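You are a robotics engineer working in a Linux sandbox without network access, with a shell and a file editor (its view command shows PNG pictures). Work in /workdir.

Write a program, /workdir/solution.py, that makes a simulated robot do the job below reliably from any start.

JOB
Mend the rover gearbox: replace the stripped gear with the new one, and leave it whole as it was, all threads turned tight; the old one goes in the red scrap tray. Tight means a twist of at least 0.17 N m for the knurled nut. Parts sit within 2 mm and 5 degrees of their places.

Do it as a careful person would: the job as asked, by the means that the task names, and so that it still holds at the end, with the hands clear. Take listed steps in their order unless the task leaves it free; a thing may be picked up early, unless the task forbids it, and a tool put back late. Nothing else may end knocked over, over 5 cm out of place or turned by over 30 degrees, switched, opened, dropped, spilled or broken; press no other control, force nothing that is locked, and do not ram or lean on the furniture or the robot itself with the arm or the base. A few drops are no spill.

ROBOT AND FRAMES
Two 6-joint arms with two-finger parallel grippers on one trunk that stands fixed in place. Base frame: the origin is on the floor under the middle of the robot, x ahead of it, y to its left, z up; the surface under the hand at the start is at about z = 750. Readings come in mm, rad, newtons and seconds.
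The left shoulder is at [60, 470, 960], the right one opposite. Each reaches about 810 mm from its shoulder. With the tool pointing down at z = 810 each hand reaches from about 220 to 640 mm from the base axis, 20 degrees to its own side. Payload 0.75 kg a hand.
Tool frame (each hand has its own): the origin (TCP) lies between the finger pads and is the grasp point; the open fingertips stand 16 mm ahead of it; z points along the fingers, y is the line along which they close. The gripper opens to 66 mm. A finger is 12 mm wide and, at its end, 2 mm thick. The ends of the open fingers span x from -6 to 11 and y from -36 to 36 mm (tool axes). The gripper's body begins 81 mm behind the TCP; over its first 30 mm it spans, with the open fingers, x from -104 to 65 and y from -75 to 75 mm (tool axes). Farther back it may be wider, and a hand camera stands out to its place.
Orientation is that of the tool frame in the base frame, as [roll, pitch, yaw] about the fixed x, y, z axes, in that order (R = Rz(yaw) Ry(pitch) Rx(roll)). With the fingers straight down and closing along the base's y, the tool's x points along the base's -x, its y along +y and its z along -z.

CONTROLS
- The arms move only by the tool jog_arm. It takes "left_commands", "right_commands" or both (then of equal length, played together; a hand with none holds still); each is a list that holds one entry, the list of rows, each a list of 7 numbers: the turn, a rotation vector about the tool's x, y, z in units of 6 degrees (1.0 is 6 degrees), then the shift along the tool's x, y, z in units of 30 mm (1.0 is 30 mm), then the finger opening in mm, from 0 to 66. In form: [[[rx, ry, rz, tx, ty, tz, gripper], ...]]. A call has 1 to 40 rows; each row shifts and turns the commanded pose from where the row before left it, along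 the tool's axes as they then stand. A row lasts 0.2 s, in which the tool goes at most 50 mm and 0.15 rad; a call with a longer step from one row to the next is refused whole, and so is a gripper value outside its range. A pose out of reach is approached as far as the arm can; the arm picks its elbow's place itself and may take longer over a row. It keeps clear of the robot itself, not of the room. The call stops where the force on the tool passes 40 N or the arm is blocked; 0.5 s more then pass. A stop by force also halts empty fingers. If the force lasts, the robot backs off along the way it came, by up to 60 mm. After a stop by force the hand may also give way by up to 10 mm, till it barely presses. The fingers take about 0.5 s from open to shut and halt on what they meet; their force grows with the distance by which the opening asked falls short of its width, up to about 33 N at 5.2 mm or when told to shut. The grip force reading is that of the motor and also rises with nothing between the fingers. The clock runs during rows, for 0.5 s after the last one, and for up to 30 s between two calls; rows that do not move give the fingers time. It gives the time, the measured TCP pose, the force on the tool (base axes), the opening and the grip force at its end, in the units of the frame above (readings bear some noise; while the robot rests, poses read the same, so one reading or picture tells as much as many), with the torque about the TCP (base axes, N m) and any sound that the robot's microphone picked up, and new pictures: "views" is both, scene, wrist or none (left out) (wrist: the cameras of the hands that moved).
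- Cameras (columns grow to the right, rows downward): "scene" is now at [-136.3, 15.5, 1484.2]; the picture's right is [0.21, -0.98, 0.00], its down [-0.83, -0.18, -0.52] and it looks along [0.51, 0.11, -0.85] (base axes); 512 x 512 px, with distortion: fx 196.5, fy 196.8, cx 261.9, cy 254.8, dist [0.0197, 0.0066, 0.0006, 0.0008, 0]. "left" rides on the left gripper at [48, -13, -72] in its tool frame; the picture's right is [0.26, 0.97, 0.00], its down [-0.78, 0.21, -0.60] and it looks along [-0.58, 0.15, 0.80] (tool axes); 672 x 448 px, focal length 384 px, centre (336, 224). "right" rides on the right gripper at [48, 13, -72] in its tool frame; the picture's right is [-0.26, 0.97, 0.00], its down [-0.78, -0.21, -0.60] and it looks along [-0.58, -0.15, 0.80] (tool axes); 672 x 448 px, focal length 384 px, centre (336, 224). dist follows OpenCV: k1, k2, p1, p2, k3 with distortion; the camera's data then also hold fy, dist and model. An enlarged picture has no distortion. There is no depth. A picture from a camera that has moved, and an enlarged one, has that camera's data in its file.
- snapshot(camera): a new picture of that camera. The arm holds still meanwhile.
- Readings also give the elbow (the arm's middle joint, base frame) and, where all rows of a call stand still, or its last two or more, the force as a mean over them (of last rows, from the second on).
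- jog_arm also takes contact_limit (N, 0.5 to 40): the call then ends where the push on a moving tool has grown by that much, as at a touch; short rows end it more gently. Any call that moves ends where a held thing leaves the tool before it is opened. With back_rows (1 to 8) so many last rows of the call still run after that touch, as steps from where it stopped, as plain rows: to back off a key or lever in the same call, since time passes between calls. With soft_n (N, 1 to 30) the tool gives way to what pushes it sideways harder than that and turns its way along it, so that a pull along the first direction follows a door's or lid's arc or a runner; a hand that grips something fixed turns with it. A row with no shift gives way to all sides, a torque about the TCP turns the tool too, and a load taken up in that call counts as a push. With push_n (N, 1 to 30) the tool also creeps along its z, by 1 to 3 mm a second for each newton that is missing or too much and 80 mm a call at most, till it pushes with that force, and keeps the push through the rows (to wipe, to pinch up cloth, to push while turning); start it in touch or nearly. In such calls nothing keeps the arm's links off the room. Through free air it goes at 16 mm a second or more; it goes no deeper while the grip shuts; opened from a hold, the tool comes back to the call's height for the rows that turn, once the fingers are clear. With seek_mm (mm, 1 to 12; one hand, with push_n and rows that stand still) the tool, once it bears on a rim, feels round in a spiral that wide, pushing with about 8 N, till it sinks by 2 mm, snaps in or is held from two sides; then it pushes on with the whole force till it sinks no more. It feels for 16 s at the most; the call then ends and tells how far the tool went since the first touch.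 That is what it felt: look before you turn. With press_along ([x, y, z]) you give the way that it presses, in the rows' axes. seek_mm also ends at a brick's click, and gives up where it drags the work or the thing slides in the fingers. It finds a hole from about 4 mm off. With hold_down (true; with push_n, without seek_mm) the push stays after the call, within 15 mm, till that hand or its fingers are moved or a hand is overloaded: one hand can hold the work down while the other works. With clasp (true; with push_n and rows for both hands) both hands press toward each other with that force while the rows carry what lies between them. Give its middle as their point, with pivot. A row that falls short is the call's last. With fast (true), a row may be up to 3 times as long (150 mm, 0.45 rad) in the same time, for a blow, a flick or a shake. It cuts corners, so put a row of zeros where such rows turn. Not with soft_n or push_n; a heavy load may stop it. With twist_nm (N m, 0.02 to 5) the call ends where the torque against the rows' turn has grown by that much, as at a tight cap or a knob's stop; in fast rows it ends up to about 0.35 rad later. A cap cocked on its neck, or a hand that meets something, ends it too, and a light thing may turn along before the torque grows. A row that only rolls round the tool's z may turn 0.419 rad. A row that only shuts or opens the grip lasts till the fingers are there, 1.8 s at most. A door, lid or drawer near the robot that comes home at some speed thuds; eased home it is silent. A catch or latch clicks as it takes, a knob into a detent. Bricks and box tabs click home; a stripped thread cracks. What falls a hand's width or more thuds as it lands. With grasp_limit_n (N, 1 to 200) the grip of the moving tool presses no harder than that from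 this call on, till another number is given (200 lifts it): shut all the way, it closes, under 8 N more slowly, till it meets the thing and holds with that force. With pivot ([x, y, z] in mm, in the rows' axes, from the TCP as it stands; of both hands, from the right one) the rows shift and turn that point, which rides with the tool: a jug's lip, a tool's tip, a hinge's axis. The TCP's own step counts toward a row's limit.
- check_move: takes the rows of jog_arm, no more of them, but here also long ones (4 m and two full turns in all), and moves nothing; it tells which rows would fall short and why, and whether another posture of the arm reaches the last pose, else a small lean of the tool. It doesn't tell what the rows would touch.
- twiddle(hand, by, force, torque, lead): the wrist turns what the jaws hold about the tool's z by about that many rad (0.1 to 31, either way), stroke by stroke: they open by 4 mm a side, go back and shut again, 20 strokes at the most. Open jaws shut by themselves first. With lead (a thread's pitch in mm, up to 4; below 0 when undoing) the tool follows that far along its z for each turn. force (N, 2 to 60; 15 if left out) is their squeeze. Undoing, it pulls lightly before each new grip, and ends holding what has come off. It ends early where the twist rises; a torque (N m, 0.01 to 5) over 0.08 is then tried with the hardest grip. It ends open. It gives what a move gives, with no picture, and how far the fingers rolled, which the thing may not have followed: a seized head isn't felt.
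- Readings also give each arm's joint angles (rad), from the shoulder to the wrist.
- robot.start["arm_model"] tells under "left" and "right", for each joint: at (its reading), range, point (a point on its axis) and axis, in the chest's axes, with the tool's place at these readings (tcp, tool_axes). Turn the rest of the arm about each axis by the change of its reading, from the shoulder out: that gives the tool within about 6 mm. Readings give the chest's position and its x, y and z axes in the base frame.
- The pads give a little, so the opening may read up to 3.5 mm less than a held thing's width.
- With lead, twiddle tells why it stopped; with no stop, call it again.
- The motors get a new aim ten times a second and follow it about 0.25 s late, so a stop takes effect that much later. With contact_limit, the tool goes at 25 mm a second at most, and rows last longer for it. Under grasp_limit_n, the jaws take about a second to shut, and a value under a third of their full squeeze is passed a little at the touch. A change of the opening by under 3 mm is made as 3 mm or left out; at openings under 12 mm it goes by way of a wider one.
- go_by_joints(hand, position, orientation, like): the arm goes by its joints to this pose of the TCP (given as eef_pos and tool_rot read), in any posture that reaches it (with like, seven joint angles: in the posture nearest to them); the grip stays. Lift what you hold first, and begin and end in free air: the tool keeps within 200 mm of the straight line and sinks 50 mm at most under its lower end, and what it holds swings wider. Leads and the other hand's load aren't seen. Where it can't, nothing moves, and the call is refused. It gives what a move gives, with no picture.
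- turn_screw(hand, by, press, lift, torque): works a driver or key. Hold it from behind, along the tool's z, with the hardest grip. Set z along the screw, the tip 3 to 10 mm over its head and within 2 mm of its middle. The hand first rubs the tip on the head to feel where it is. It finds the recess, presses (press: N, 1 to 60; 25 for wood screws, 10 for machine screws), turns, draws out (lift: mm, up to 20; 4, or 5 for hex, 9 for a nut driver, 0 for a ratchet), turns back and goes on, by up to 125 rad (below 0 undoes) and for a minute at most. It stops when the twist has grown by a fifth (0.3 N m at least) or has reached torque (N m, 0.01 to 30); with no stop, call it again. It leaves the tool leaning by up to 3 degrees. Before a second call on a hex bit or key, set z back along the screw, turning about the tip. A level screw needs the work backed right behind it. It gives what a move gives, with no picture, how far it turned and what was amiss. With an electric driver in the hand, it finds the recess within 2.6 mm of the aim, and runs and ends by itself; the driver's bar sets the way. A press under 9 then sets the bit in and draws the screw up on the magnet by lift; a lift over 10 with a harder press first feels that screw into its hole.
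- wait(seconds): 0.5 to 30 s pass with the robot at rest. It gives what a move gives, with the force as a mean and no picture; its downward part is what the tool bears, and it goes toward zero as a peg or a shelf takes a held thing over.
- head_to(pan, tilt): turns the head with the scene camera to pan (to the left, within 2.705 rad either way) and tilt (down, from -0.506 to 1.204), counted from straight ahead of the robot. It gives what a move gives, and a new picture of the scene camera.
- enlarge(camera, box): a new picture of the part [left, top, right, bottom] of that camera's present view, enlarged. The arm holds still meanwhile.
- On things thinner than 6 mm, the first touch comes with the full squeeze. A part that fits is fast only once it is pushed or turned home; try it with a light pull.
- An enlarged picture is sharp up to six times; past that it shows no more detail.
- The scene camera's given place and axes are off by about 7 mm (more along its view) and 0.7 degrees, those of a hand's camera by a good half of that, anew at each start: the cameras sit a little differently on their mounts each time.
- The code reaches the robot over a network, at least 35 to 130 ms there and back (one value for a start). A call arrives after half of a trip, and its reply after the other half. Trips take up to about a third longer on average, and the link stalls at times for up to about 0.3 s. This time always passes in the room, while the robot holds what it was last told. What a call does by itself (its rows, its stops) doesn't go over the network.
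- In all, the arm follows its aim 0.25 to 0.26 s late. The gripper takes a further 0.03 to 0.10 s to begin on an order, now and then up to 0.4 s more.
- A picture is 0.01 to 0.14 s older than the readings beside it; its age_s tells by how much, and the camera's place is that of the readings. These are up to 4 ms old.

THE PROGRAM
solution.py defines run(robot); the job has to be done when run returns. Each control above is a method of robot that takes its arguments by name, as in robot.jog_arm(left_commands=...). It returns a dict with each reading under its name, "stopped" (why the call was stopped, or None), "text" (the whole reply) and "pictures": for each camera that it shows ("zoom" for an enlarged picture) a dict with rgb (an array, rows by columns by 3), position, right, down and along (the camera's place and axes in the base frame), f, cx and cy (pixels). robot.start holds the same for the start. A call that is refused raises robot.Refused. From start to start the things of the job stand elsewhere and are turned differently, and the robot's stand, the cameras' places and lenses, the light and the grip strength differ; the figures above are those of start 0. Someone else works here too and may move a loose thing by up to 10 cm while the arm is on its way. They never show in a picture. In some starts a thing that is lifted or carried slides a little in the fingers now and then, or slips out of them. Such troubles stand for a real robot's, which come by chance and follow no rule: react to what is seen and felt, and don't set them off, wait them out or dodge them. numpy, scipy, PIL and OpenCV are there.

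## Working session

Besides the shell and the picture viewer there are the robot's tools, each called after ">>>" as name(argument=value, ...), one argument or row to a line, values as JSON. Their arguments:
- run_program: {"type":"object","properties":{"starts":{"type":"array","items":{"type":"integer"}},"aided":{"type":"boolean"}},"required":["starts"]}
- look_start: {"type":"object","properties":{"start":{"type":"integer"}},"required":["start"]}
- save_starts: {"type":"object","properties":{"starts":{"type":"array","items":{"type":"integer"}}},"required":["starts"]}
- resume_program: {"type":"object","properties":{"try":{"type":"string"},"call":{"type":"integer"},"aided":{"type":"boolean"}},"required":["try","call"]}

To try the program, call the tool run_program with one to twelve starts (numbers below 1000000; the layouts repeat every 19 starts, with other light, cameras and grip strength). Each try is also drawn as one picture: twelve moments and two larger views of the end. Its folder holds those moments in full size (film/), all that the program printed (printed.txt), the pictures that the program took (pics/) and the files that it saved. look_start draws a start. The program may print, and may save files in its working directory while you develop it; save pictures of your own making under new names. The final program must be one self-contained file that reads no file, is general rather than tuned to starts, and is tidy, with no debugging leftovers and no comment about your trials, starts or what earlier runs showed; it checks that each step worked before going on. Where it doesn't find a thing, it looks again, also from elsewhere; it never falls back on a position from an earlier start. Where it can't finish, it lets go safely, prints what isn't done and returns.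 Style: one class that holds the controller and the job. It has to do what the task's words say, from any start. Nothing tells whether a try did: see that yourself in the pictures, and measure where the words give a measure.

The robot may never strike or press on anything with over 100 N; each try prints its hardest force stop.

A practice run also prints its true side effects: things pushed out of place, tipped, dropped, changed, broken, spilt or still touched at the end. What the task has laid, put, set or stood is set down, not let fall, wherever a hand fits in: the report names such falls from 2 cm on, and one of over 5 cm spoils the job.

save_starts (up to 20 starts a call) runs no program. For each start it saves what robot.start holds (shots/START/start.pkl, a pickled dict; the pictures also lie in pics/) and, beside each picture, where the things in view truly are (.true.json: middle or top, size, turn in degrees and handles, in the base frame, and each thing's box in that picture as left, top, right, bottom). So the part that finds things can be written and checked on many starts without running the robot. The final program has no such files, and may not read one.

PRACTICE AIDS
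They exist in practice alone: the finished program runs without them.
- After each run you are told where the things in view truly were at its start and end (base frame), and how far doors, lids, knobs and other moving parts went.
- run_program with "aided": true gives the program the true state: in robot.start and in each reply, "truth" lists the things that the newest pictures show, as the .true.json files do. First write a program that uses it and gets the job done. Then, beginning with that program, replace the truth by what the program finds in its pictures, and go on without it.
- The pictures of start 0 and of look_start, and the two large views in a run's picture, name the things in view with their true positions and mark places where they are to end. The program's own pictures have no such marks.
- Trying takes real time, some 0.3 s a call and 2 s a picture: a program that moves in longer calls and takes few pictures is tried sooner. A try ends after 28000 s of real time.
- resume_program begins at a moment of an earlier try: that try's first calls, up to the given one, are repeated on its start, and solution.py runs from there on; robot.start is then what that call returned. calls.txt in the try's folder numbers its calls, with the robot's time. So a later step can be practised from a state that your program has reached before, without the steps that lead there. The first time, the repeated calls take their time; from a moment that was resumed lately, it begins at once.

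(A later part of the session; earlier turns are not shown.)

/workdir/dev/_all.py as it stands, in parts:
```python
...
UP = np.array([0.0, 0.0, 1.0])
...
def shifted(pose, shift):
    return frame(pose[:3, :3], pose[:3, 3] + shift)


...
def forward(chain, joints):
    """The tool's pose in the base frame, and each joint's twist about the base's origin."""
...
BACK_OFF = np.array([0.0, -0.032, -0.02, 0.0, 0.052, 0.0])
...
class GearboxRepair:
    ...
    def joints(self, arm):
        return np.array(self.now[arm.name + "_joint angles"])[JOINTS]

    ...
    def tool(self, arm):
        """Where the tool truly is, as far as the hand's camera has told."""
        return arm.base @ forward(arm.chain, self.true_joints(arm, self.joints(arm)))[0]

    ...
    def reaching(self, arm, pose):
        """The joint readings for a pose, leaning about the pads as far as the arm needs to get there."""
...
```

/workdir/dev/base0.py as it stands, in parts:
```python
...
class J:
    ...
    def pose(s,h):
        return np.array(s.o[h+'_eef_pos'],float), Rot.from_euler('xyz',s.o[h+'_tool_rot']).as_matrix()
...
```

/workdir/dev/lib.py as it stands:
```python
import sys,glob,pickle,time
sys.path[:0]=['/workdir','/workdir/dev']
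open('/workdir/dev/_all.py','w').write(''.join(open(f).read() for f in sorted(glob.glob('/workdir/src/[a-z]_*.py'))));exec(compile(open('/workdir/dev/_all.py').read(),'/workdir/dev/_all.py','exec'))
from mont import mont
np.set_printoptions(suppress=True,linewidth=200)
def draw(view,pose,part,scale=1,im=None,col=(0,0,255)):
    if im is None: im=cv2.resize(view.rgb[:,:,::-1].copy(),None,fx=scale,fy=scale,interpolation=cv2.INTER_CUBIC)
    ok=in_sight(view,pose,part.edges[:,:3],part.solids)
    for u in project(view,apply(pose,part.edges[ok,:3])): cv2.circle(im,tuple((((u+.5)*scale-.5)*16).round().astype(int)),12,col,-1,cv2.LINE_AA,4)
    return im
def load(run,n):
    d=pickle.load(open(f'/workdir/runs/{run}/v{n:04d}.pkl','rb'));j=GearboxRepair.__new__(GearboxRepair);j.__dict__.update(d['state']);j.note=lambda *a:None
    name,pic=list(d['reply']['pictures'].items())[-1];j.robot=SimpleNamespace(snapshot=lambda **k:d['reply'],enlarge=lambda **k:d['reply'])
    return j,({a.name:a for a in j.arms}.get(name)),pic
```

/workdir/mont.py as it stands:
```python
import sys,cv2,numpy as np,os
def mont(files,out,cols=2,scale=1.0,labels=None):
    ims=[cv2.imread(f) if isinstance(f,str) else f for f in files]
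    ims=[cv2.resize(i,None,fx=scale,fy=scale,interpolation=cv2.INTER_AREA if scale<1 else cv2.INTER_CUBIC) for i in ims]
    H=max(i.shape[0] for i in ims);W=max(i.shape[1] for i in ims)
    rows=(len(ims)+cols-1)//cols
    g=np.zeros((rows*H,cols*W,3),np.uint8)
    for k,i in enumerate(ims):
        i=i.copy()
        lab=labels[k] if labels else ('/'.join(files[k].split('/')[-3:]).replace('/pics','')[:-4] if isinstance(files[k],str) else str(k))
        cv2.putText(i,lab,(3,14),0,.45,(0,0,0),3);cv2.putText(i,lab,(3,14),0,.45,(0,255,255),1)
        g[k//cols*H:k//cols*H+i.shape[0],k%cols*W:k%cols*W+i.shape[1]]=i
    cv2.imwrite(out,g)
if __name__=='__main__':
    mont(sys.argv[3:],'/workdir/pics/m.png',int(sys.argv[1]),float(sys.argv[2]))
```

```bash
cd /workdir; for r in runs/012_* runs/013_*; do echo == $r; grep -n -B3 -A1 STOPPED $r/log.txt | cut -c1-200 | head -12; tail -1 $r/log.txt | cut -c1-200; done; sed -n '/^--- 51 /,/^--- 52 /p' runs/013_start3/trace.txt | cut -c1-250
```

```text
== runs/012_start17
== runs/012_start2
== runs/012_start3
== runs/012_start7
== runs/013_start17

== runs/013_start2

== runs/013_start3
84-49   jog5 l [0.5, 72.2, 123.8] miss [0.1, 0.0, 0.5] [0.2, 0.1, -0.2] tilt [-0.1, 0.2] yaw -39.2 gap 40.4 F [0.0, 0.2, 1.8] -0.04 lag [-1.0, 3.5, -4.8] t 102.9
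85-##   -> approach True
86-50   jog9 l [-1.4, 72.5, 120.6] miss [-1.6, 1.4, -3.5] [0.4, 0.3, 0.8] tilt [-0.3, 0.3] yaw 150.1 gap 35.2 F [-0.4, 0.4, 0.6] 0.09 lag [-1.0, 3.5, -5.3] t 105.3
87:51 jog_arm STOPPED stopped in row 14 (left hand): the held thing left the tool; the commanded pose is now the measured one
88-51   jog17 l [-16.6, 59.7, 120.7] miss [0.0, 0.0, 0.0] [0.0, 0.0, 0.0] tilt [-1.6, -0.2] yaw 51.3 gap 0.0 F [1.0, -0.9, -0.5] 0.06 lag [-1.0, 3.5, -5.3] t 109.2

== runs/013_start7
91-56   jog6 l [0.2, 71.8, 122.8] miss [0.2, 0.1, -0.5] [-0.2, -0.3, -0.1] tilt [0.3, -0.2] yaw -37.5 gap 39.8 F [0.6, 0.0, 2.0] 0.02 lag [0.6, 4.9, -5.9] t 118.3
92-##   -> approach True
93-57   jog9 l [-0.7, 73.3, 119.2] miss [-1.0, 1.1, -4.0] [-0.0, -0.1, 0.8] tilt [0.0, 0.1] yaw 150.0 gap 34.7 F [-1.6, 1.7, -0.3] 0.04 lag [0.6, 4.9, -5.4] t 120.9
94:58 jog_arm STOPPED stopped in row 13 (left hand): the held thing left the tool; the commanded pose is now the measured one
95-58   jog17 l [9.9, 77.7, 120.2] miss [0.0, 0.0, 0.0] [0.0, 0.0, 0.0] tilt [1.2, -0.5] yaw 32.3 gap 0.0 F [-1.7, 1.3, -1.7] 0.05 lag [0.6, 4.9, -5.4] t 124.7

--- 51 jog_arm {'left_commands': 17}
t: 109.2
left_eef_pos: [401.7, 151.7, 870.4]
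left_tool_rot: [3.14, -0.035, -2.213]
left_ft_force: [1.0, -0.9, -0.5]
left_wrist_torque: [0.01, 0.0, 0.06]
left_finger_gap: 0.0
left_grasp_force: 23.0
left_joint angles: [0.735, 0.492, 0.0, 1.511, 0.04, 1.134, 1.646]
left_elbow: [204.1, 340.0, 1195.9]
right_eef_pos: [278.5, -419.0, 1010.1]
right_tool_rot: [3.124, 0.0, -3.141]
right_ft_force: [-0.9, 0.7, 0.2]
right_wrist_torque: [-0.02, 0.02, -0.04]
right_finger_gap: 66.0
right_grasp_force: 0.1
right_joint angles: [0.213, -0.435, 0.0, 2.164, 0.017, 1.41, 0.209]
right_elbow: [-11.0, -484.9, 1257.0]
left joints allow a turn about the tool's z of: [4.712, -1.396]
chest position: [0.1, -0.2, 960.0]
chest axes: [[1.0, 0.0, 0.0], [0.0, 1.0, 0.0], [0.0, 0.0, 1.0]]
head pan, tilt: [-0.002, 0.949]
stopped in row 14 (left hand): the held thing left the tool; the commanded pose is now the measured one
--- 52 jog_arm {'left_commands': 3}grep: runs/012_start17/log.txt: No such file or directory
tail: cannot open 'runs/012_start17/log.txt' for reading: No such file or directory
grep: runs/012_start2/log.txt: No such file or directory
tail: cannot open 'runs/012_start2/log.txt' for reading: No such file or directory
grep: runs/012_start3/log.txt: No such file or directory
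tail: cannot open 'runs/012_start3/log.txt' for reading: No such file or directory
grep: runs/012_start7/log.txt: No such file or directory
tail: cannot open 'runs/012_start7/log.txt' for reading: No such file or directory
```

```bash
cd /workdir; ls runs/012_start3 runs/013_start3 runs/013_start3/film| head -70; for r in runs/012_*; do echo == $r; grep -n -i "left the tool\|slipped" $r/printed.txt | cut -c1-200 | head -3; done; sed -n '/## .* unscrew/,$p' runs/013_start7/log.txt | cut -c1-190 | sed -n '28,62p'
```

```text
runs/012_start3:
calls.txt
ck_cover.pkl
ck_nut1.pkl
ck_nut2.pkl
ck_open.pkl
film
film.png
pics
printed.txt
solution.py
trace.txt
v0003.pkl
v0004.pkl
v0005.pkl
v0007.pkl
v0009.pkl
v0011.pkl
v0015.pkl
v0049.pkl
v0055.pkl
v0061.pkl
v0067.pkl
v0072.pkl
v0074.pkl
v0078.pkl
v0080.pkl
v0083.pkl
v0099.pkl
v0138.pkl
v0144.pkl
v0149.pkl
v0151.pkl
v0155.pkl
v0157.pkl
v0160.pkl
v0167.pkl
v0177.pkl
v0180.pkl
v0182.pkl
v0186.pkl
v0188.pkl
v0190.pkl
v0192.pkl
v0194.pkl
v0196.pkl
v0198.pkl
v0200.pkl

runs/013_start3:
calls.txt
ck_found.pkl
film
film.png
log.txt
pics
printed.txt
solution.py
trace.txt
v0003.pkl
v0004.pkl
v0005.pkl
v0007.pkl
v0009.pkl
v0012.pkl
v0014.pkl
v0016.pkl
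v0017.pkl
v0018.pkl
v0020.pkl
== runs/012_start17
19:63 jog_arm STOPPED stopped in row 15 (left hand): the held thing left the tool; the commanded pose is now the measured one
== runs/012_start2
== runs/012_start3
27:66 jog_arm STOPPED stopped in row 15 (left hand): the held thing left the tool; the commanded pose is now the measured one
== runs/012_start7
37   jog17 l [-0.7, 73.8, 115.8] miss [-0.7, 1.4, -3.9] [0.1, 0.0, -0.5] tilt [-0.1, 0.2] yaw 126.7 gap 23.2 F [-1.6, 0.0, 4.4] -0.03 lag [0.4, 3.3, -4.5] t 84.4
38   jog9 l [1.4, 77.8, 115.3] miss [1.2, 5.6, -4.4] [0.3, 0.2, 1.1] tilt [-0.2, 0.2] yaw -40.8 gap 40.2 F [-0.1, 1.1, -0.4] 0.05 lag [0.4, 3.3, -4.5] t 87.0
## 38 approach ['left', [0.2, 72.2, 129.3], '']
39   jog6 l [-0.1, 72.4, 130.1] miss [-0.2, 0.3, 0.8] [-0.0, -0.3, -0.2] tilt [0.3, -0.0] yaw -37.5 gap 40.2 F [0.6, -0.1, 1.1] 0.0 lag [0.4, 3.3, -4.5] t 88.8
##   -> approach True
40  sight l OK 83 0.52 [-0.02, 0.1, 0.01] [-0.2, -0.2, -0.4] maha 0.4
40  fit left nut OK 41 0.82 [0.3, 72.0, 104.8] yaw 0.0 tilt [-0.0, -0.0] from [0.2, 72.2, 104.8]
      truth [([0.0, 72.0, 104.0], 82.0, 0), ([0.0, -72.0, 99.0], -90.0, 0)]
## 40 approach ['left', [0.3, 72.0, 123.3], '']
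41   jog6 l [0.3, 71.5, 121.8] miss [-0.0, -0.5, -1.5] [-0.2, -0.3, -0.2] tilt [0.3, -0.2] yaw -37.5 gap 40.2 F [0.2, -0.5, 1.1] 0.02 lag [0.4, 3.3, -5.3] t 90.9
42   jog6 l [0.8, 72.4, 124.2] miss [0.5, 0.4, 0.9] [-0.1, -0.2, -0.1] tilt [0.2, -0.1] yaw -37.4 gap 40.2 F [-0.4, -1.0, 1.1] 0.0 lag [0.4, 3.9, -3.8] t 92.7
43   jog6 l [0.4, 72.7, 124.3] miss [0.1, 0.7, 1.0] [-0.2, -0.4, -0.1] tilt [0.4, -0.2] yaw -37.4 gap 40.2 F [-0.2, -0.5, 1.6] 0.06 lag [-0.1, 3.5, -4.7] t 94.4
44   jog6 l [0.1, 71.6, 122.1] miss [-0.2, -0.4, -1.2] [-0.1, -0.2, -0.2] tilt [0.2, -0.1] yaw -37.5 gap 40.2 F [0.8, -0.3, 1.7] 0.0 lag [-0.2, 2.8, -5.6] t 96.2
##   -> approach True
45   jog9 l [0.3, 72.9, 119.0] miss [-0.3, 0.2, -4.2] [-0.0, -0.3, 0.6] tilt [0.2, 0.1] yaw 149.9 gap 35.2 F [0.4, -1.1, 0.2] 0.05 lag [-0.2, 2.8, -4.4] t 98.7
46   jog17 l [-0.0, 73.2, 119.1] miss [-0.2, 0.9, -4.2] [-0.0, -0.1, -0.8] tilt [0.0, 0.0] yaw 126.5 gap 23.5 F [-0.6, -1.4, 3.3] -0.06 lag [-0.2, 2.8, -4.4] t 102.9
47   jog3 l [-3.9, 76.2, 121.7] miss [-3.9, 3.0, -15.4] [1.0, 1.3, 0.2] tilt [-1.3, 1.0] yaw 126.6 gap 23.5 F [-0.7, -0.2, -2.8] 0.0 lag [-0.2, 2.8, -4.4] t 104.1
48   jog1 l [-0.9, 73.9, 119.8] miss [-0.9, 0.7, 0.7] [0.1, 0.2, 0.3] tilt [-0.1, 0.2] yaw 126.7 gap 23.7 F [-0.5, -1.3, 7.8] 0.02 lag [-0.2, 2.8, -4.4] t 104.8
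49   jog9 l [-2.0, 74.5, 116.2] miss [-2.1, 1.6, -3.0] [0.2, 0.2, 0.8] tilt [-0.1, 0.1] yaw -41.0 gap 39.8 F [-1.4, 0.4, 0.9] 0.03 lag [-0.2, 2.8, -4.4] t 107.4
## 49 approach ['left', [0.3, 72.0, 129.3], '']
50   jog6 l [-0.6, 72.7, 129.4] miss [-0.9, 0.7, 0.0] [0.0, -0.2, -0.3] tilt [0.2, 0.0] yaw -37.6 gap 39.8 F [-0.4, 0.7, 1.4] 0.0 lag [-0.2, 2.8, -4.4] t 109.2
##   -> approach True
51  sight l OK 80 0.51 [-0.02, 0.01, 0.07] [0.4, 0.4, 0.1] maha 0.2
51  fit left nut OK 43 0.86 [-0.0, 71.6, 104.8] yaw 0.0 tilt [0.0, -0.0] from [0.3, 72.0, 104.8]
      truth [([0.0, 72.0, 105.0], 34.0, 0), ([0.0, -72.0, 99.0], -90.0, 0)]
## 51 approach ['left', [-0.0, 71.6, 123.3], '']
52   jog6 l [-0.4, 71.4, 121.9] miss [-0.4, -0.2, -1.5] [0.0, -0.2, -0.1] tilt [0.2, 0.0] yaw -37.5 gap 39.8 F [-0.5, -0.3, 1.4] 0.02 lag [-0.2, 2.8, -4.5] t 111.3
53   jog6 l [0.1, 70.6, 124.8] miss [0.1, -1.1, 1.5] [-0.2, -0.3, -0.2] tilt [0.3, -0.2] yaw -37.6 gap 39.8 F [0.6, 0.0, 1.4] -0.01 lag [0.2, 3.0, -3.0] t 113.0
54   jog6 l [-1.2, 71.5, 124.2] miss [-1.1, -0.1, 0.9] [-0.2, -0.3, -0.0] tilt [0.3, -0.2] yaw -37.4 gap 39.8 F [1.0, -0.5, 2.0] 0.04 lag [0.1, 4.1, -4.5] t 114.8
55   jog6 l [0.7, 70.9, 123.8] miss [0.7, -0.7, 0.5] [-0.3, -0.3, 0.0] tilt [0.3, -0.3] yaw -37.3 gap 39.8 F [0.7, -0.6, 0.4] 0.04 lag [1.3, 4.1, -5.4] t 116.6
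56   jog6 l [0.2, 71.8, 122.8] miss [0.2, 0.1, -0.5] [-0.2, -0.3, -0.1] tilt [0.3, -0.2] yaw -37.5 gap 39.8 F [0.6, 0.0, 2.0] 0.02 lag [0.6, 4.9, -5.9] t 118.3
##   -> approach True
57   jog9 l [-0.7, 73.3, 119.2] miss [-1.0, 1.1, -4.0] [-0.0, -0.1, 0.8] tilt [0.0, 0.1] yaw 150.0 gap 34.7 F [-1.6, 1.7, -0.3] 0.04 lag [0.6, 4.9, -5.4] t 120.9
58 jog_arm STOPPED stopped in row 13 (left hand): the held thing left the tool; the commanded pose is now the measured one
58   jog17 l [9.9, 77.7, 120.2] miss [0.0, 0.0, 0.0] [0.0, 0.0, 0.0] tilt [1.2, -0.5] yaw 32.3 gap 0.0 F [-1.7, 1.3, -1.7] 0.05 lag [0.6, 4.9, -5.4] t 124.7
```

```bash
cd /workdir; for s in 17 2; do echo == $s; sed -n '/## .* unscrew/,$p' runs/013_start$s/log.txt | grep -E "truth|jog17|jog3 |jog1 |jog9 " | tail -n +9 | cut -c1-165 | sed 's/miss.*tilt/ /' | head -32; done; tail -30 runs/013_start3/printed.txt; grep -v "^ *$" runs/013_start3/calls.txt | tail -5 | cut -c1-200
```

```text
== 17
39   jog17 l [-0.6, 73.0, 116.1]   [-0.1, -0.1] yaw 114.4 gap 23.1 F [-4.0, 2.9, 6.6] -0.11 lag [-1.0, 2.7, -5.8] t 88.5
40   jog9 l [-0.1, 73.6, 115.2]   [0.2, 0.0] yaw -53.5 gap 40.2 F [-0.4, 1.3, 0.0] 0.06 lag [-1.0, 2.7, -5.8] t 91.1
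      truth [([0.0, 72.0, 105.0], 131.0, 0), ([0.0, -72.0, 99.0], -90.0, 0)]
48   jog9 l [-0.6, 74.1, 117.9]   [0.3, -0.2] yaw 137.4 gap 35.3 F [-0.5, 0.2, 0.1] 0.06 lag [-0.6, 3.3, -6.7] t 104.5
49   jog17 l [0.3, 73.8, 118.9]   [0.0, -0.2] yaw 114.1 gap 23.4 F [-0.3, 0.4, 2.8] -0.05 lag [-0.6, 3.3, -6.7] t 108.7
50   jog3 l [-0.1, 74.3, 120.0]   [-0.2, -0.0] yaw 114.4 gap 23.4 F [1.2, -6.6, -2.6] 0.01 lag [-0.6, 3.3, -6.7] t 109.9
51   jog1 l [0.2, 74.0, 118.6]   [0.3, -0.6] yaw 114.4 gap 23.4 F [0.9, -2.6, 7.3] 0.04 lag [-0.6, 3.3, -6.7] t 110.8
52   jog9 l [-0.8, 75.8, 116.3]   [0.2, -0.4] yaw -53.3 gap 39.5 F [-0.8, 1.2, 1.3] 0.03 lag [-0.6, 3.3, -6.7] t 114.2
      truth [([0.0, 72.0, 105.0], 107.0, 0), ([0.0, -72.0, 99.0], -90.0, 0)]
58   jog9 l [2.3, 73.2, 121.8]   [0.3, -0.4] yaw 137.5 gap 34.6 F [0.8, -0.6, 0.4] 0.05 lag [-0.9, 2.3, -6.0] t 124.2
59   jog17 l [0.8, 72.0, 122.3]   [0.3, -0.4] yaw 113.9 gap 23.8 F [0.1, -1.0, 4.5] -0.05 lag [-0.9, 2.3, -6.0] t 128.3
60   jog3 l [-1.3, 74.8, 124.3]   [-0.4, 0.5] yaw 114.2 gap 23.8 F [1.5, -1.7, -2.7] 0.05 lag [-0.9, 2.3, -6.0] t 129.5
61   jog1 l [0.3, 72.7, 122.2]   [0.3, -0.4] yaw 114.2 gap 23.8 F [-1.4, 1.2, 9.7] 0.08 lag [-0.9, 2.3, -6.0] t 130.3
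62   jog9 l [-0.3, 73.3, 117.7]   [0.4, -0.6] yaw -54.0 gap 39.9 F [-1.1, 0.6, 0.7] 0.0 lag [-0.9, 2.3, -6.0] t 133.6
      truth [([0.0, 72.0, 105.0], 86.0, 0), ([0.0, -72.0, 99.0], -90.0, 0)]
68   jog9 l [-0.6, 73.9, 119.9]   [0.1, -0.0] yaw 137.0 gap 34.6 F [-2.6, 3.0, 0.6] 0.02 lag [-0.9, 0.7, -7.1] t 143.6
69   jog17 l [0.0, 74.0, 120.0]   [-0.1, -0.1] yaw 114.5 gap 23.4 F [-1.4, 1.0, 3.9] -0.07 lag [-0.9, 0.7, -7.1] t 147.8
70   jog3 l [-2.7, 76.6, 122.9]   [-0.6, 0.8] yaw 114.7 gap 23.4 F [2.0, -2.0, -2.1] 0.1 lag [-0.9, 0.7, -7.1] t 149.1
71   jog1 l [0.0, 74.0, 120.3]   [0.1, -0.3] yaw 114.8 gap 23.4 F [-0.1, 1.0, 6.5] 0.05 lag [-0.9, 0.7, -7.1] t 149.9
72   jog9 l [-1.2, 74.8, 116.2]   [-0.1, -0.3] yaw -53.4 gap 39.5 F [-2.4, 2.4, 0.0] 0.03 lag [-0.9, 0.7, -7.1] t 153.3
      truth [([0.0, 72.0, 105.0], 63.0, 0), ([0.0, -72.0, 99.0], -90.0, 0)]
78   jog9 l [0.1, 72.6, 120.3]   [0.2, -0.2] yaw 137.3 gap 34.6 F [-1.5, 1.0, 1.5] 0.01 lag [-1.6, -0.6, -7.5] t 163.2
79   jog17 l [0.2, 72.8, 119.9]   [0.1, -0.2] yaw 114.3 gap 23.4 F [-2.2, 1.8, 4.0] -0.08 lag [-1.6, -0.6, -7.5] t 167.3
80   jog3 l [-0.8, 73.4, 121.3]   [-0.3, 0.1] yaw 114.7 gap 23.4 F [3.0, -6.2, -3.0] 0.06 lag [-1.6, -0.6, -7.5] t 168.5
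81   jog1 l [0.5, 72.4, 121.1]   [0.3, -0.5] yaw 114.6 gap 23.4 F [-0.6, -1.6, 9.0] 0.0 lag [-1.6, -0.6, -7.5] t 169.3
82   jog9 l [-0.6, 73.7, 115.6]   [0.2, -0.3] yaw -53.2 gap 40.2 F [-2.9, 2.6, 0.8] 0.05 lag [-1.6, -0.6, -7.5] t 172.7
      truth [([0.0, 72.0, 105.0], 41.0, 0), ([0.0, -72.0, 99.0], -90.0, 0)]
90   jog9 l [0.7, 73.8, 119.5]   [0.3, -0.3] yaw 137.6 gap 35.3 F [0.3, -1.6, -0.3] 0.01 lag [-2.4, -1.7, -7.9] t 186.0
91   jog17 l [0.2, 72.8, 120.6]   [0.3, -0.4] yaw 114.2 gap 23.4 F [-0.4, -1.3, 2.3] -0.04 lag [-2.4, -1.7, -7.9] t 190.
92   jog3 l [-2.0, 75.6, 122.6]   [-0.5, 0.6] yaw 114.6 gap 23.4 F [-0.2, -0.5, -1.4] 0.01 lag [-2.4, -1.7, -7.9] t 191.3
93   jog1 l [-0.4, 73.6, 121.0]   [0.2, -0.3] yaw 114.6 gap 23.4 F [-1.7, 0.6, 9.9] 0.04 lag [-2.4, -1.7, -7.9] t 192.1
94   jog9 l [0.2, 72.7, 117.3]   [0.5, -0.7] yaw -53.0 gap 40.2 F [0.7, -0.3, 1.7] 0.03 lag [-2.4, -1.7, -7.9] t 194.9
== 2
39   jog9 l [2.9, 75.1, 115.4]   [-0.0, -0.5] yaw -39.4 gap 40.2 F [1.6, -0.4, 1.3] 0.02 lag [-0.5, 3.5, -4.7] t 84.9
      truth [([0.0, 72.0, 104.0], 138.0, 0), ([0.0, -72.0, 99.0], -90.0, 0)]
47   jog9 l [0.3, 74.9, 117.5]   [-0.0, -0.4] yaw 151.3 gap 35.2 F [1.7, -1.7, 0.7] 0.01 lag [-0.3, 3.2, -4.5] t 98.5
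48   jog17 l [0.1, 73.3, 117.5]   [-0.0, -0.5] yaw 128.2 gap 23.2 F [-0.8, -1.1, 0.5] -0.05 lag [-0.3, 3.2, -4.5] t 103.0
49   jog3 l [-0.6, 73.4, 117.5]   [-0.3, -0.5] yaw 128.4 gap 23.2 F [3.8, -4.4, -6.3] 0.06 lag [-0.3, 3.2, -4.5] t 104.1
50   jog1 l [0.0, 72.8, 118.1]   [0.2, -0.9] yaw 128.3 gap 23.2 F [1.6, -1.2, 9.3] 0.06 lag [-0.3, 3.2, -4.5] t 104.9
51   jog9 l [-0.7, 72.8, 115.2]   [0.0, -1.1] yaw -39.2 gap 40.2 F [-1.1, -0.3, 2.0] 0.07 lag [-0.3, 3.2, -4.5] t 107.5
      truth [([0.0, 72.0, 105.0], 113.0, 0), ([0.0, -72.0, 99.0], -90.0, 0)]
56   jog9 l [-1.7, 74.5, 119.4]   [-0.4, -0.0] yaw 151.3 gap 35.2 F [-3.3, 2.9, 0.3] 0.0 lag [-1.5, 2.6, -3.5] t 115.8
57   jog17 l [-0.4, 73.9, 121.0]   [-0.3, -0.3] yaw 128.3 gap 23.5 F [-4.0, 2.3, 4.7] -0.03 lag [-1.5, 2.6, -3.5] t 120.0
58   jog3 l [-1.3, 74.4, 122.1]   [-0.5, -0.2] yaw 128.6 gap 23.5 F [6.2, -5.5, -2.4] 0.04 lag [-1.5, 2.6, -3.5] t 121.3
59   jog1 l [-0.3, 73.5, 120.5]   [-0.0, -0.6] yaw 128.7 gap 23.5 F [1.9, -1.3, 7.5] 0.01 lag [-1.5, 2.6, -3.5] t 122.1
60   jog9 l [-2.3, 73.7, 117.5]   [-0.3, -0.7] yaw -39.3 gap 39.5 F [0.7, -1.2, 1.9] 0.05 lag [-1.5, 2.6, -3.5] t 124.7
      truth [([0.0, 72.0, 105.0], 90.0, 0), ([0.0, -72.0, 99.0], -90.0, 0)]
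66   jog9 l [-1.6, 73.5, 118.5]   [-0.4, 0.1] yaw 151.2 gap 34.5 F [-3.3, 1.7, -0.9] 0.04 lag [-1.1, 2.0, -3.7] t 134.6
67   jog17 l [0.4, 73.3, 118.8]   [-0.3, -0.2] yaw 128.5 gap 23.8 F [-0.6, -0.4, 1.1] -0.04 lag [-1.1, 2.0, -3.7] t 139.0
68   jog3 l [-2.5, 75.5, 121.4]   [-1.2, 0.4] yaw 128.6 gap 23.8 F [0.5, 0.0, -2.9] 0.0 lag [-1.1, 2.0, -3.7] t 140.2
69   jog1 l [0.1, 73.3, 118.2]   [-0.4, -0.3] yaw 128.5 gap 23.5 F [-0.4, -0.5, 9.3] 0.02 lag [-1.1, 2.0, -3.7] t 140.9
70   jog9 l [2.8, 76.9, 115.0]   [-0.3, -0.6] yaw -38.7 gap 39.5 F [2.4, -1.3, 2.7] 0.09 lag [-1.1, 2.0, -3.7] t 143.5
      truth [([0.0, 72.0, 105.0], 61.0, 0), ([0.0, -72.0, 99.0], -90.0, 0)]
79   jog9 l [0.9, 73.3, 118.8]   [-0.0, -0.1] yaw 151.0 gap 34.5 F [0.4, -1.3, 1.3] 0.04 lag [-2.3, 1.4, -2.3] t 159.2
80   jog17 l [1.1, 72.2, 119.2]   [0.1, -0.3] yaw 128.2 gap 23.8 F [1.6, -1.8, 0.8] -0.05 lag [-2.3, 1.4, -2.3] t 163.4
81   jog3 l [0.4, 72.3, 120.1]   [-0.2, -0.2] yaw 128.5 gap 23.8 F [6.5, -6.1, -2.6] 0.04 lag [-2.3, 1.4, -2.3] t 164.6
82   jog1 l [1.0, 71.7, 119.4]   [0.3, -0.6] yaw 128.5 gap 23.8 F [2.4, -2.3, 7.6] 0.07 lag [-2.3, 1.4, -2.3] t 165.3
83   jog9 l [-0.8, 72.5, 116.8]   [0.0, -0.6] yaw -39.5 gap 39.8 F [0.5, 0.6, 1.2] 0.03 lag [-2.3, 1.4, -2.3] t 167.9
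      truth [([0.0, 72.0, 105.0], 39.0, 0), ([0.0, -72.0, 99.0], -90.0, 0)]
91   jog9 l [1.0, 73.6, 120.9]   [0.2, -0.1] yaw 151.4 gap 34.8 F [-0.3, -0.5, 0.2] 0.03 lag [-2.0, 1.5, -1.6] t 182.0
92   jog17 l [1.1, 72.2, 121.4]   [0.2, -0.4] yaw 128.0 gap 23.5 F [0.1, -0.7, 1.4] -0.02 lag [-2.0, 1.5, -1.6] t 186.2
93   jog3 l [-2.6, 74.9, 124.1]   [-1.0, 0.5] yaw 128.2 gap 23.5 F [-0.9, 1.0, -2.1] 0.03 lag [-2.0, 1.5, -1.6] t 187.3
94   jog1 l [0.8, 71.9, 121.4]   [0.1, -0.4] yaw 128.2 gap 23.5 F [1.0, -0.3, 1.6] 0.01 lag [-2.0, 1.5, -1.6] t 188.1
95   jog9 l [0.8, 73.3, 117.3]   [0.1, -0.4] yaw -39.4 gap 39.5 F [-1.5, 1.0, 0.1] 0.05 lag [-2.0, 1.5, -1.6] t 190.7
CHECK found 17
ws, **o)
                ~~~~~~~~~~~~~~~~~^^^^^^^^^^^^^^^^^^^^^^
  File "solution.py", line 608, in jog
    self.lose(arm)
    ~~~~~~~~~^^^^^
  File "solution.py", line 614, in lose
    raise LookupError(f"the {part.name} slipped from the fingers")
LookupError: the left nut slipped from the fingers

48 101.1 s snapshot
49 102.9 s jog_arm
50 105.3 s jog_arm
51 109.2 s jog_arm
52 110.3 s jog_arm
```

```bash
cd /workdir/dev; cat > t8.py <<'E'
from lib import *
for run,n,cases in (('013_start3',40,[([-4.6,3.8,-15.6],[1.3,1.5,.3]),([-5.6,4.9,-14.3],[1.3,1.5,-.2]),([-.1,1.8,-3.4],[.3,.4,.9])]),('013_start7',40,[([-3.9,3,-15.4],[1,1.3,.2]),([-.3,.2,-4.2],[0,-.3,.6])])):
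    j,a,_=load(run,n); pose,tw=forward(a.chain,j.joints(a)); R=a.base[:3,:3].T
    for p,r in cases:
        w=R@np.radians(r); v=R@np.array(p)-np.cross(w,pose[:3,3]); print(run,(np.linalg.solve(tw,np.r_[w,v])*1000).round())
    print('backoff',(forward(a.chain,j.joints(a)+BACK_OFF)[0]-pose)[:3,3].round(1), j.joints(a), 'up10',(j.reaching(a,shifted(j.tool(a),UP*10))-j.joints(a)).round(4))
E
python3 t8.py
```

```text
013_start3 [-0. 24. 16. -1. -5.  6.]
013_start3 [-1. 18. 22. -1. -4. -3.]
013_start3 [-3.  6.  2.  0.  0. 13.]
backoff [-1.5  1.2 20.5] [0.698 0.483 1.494 0.017 1.147 0.037] up10 [ 0.0001 -0.0133 -0.0138  0.0001  0.0271 -0.0002]
013_start7 [ 0. 21. 16. -0. -8.  4.]
013_start7 [  1.   1.  12.  -4. -17.  14.]
backoff [-1.8  1.6 21.9] [ 0.665  0.609  1.279 -0.056  1.223  0.077] up10 [ 0.0001 -0.0108 -0.0157  0.0001  0.0265 -0.0002]
```

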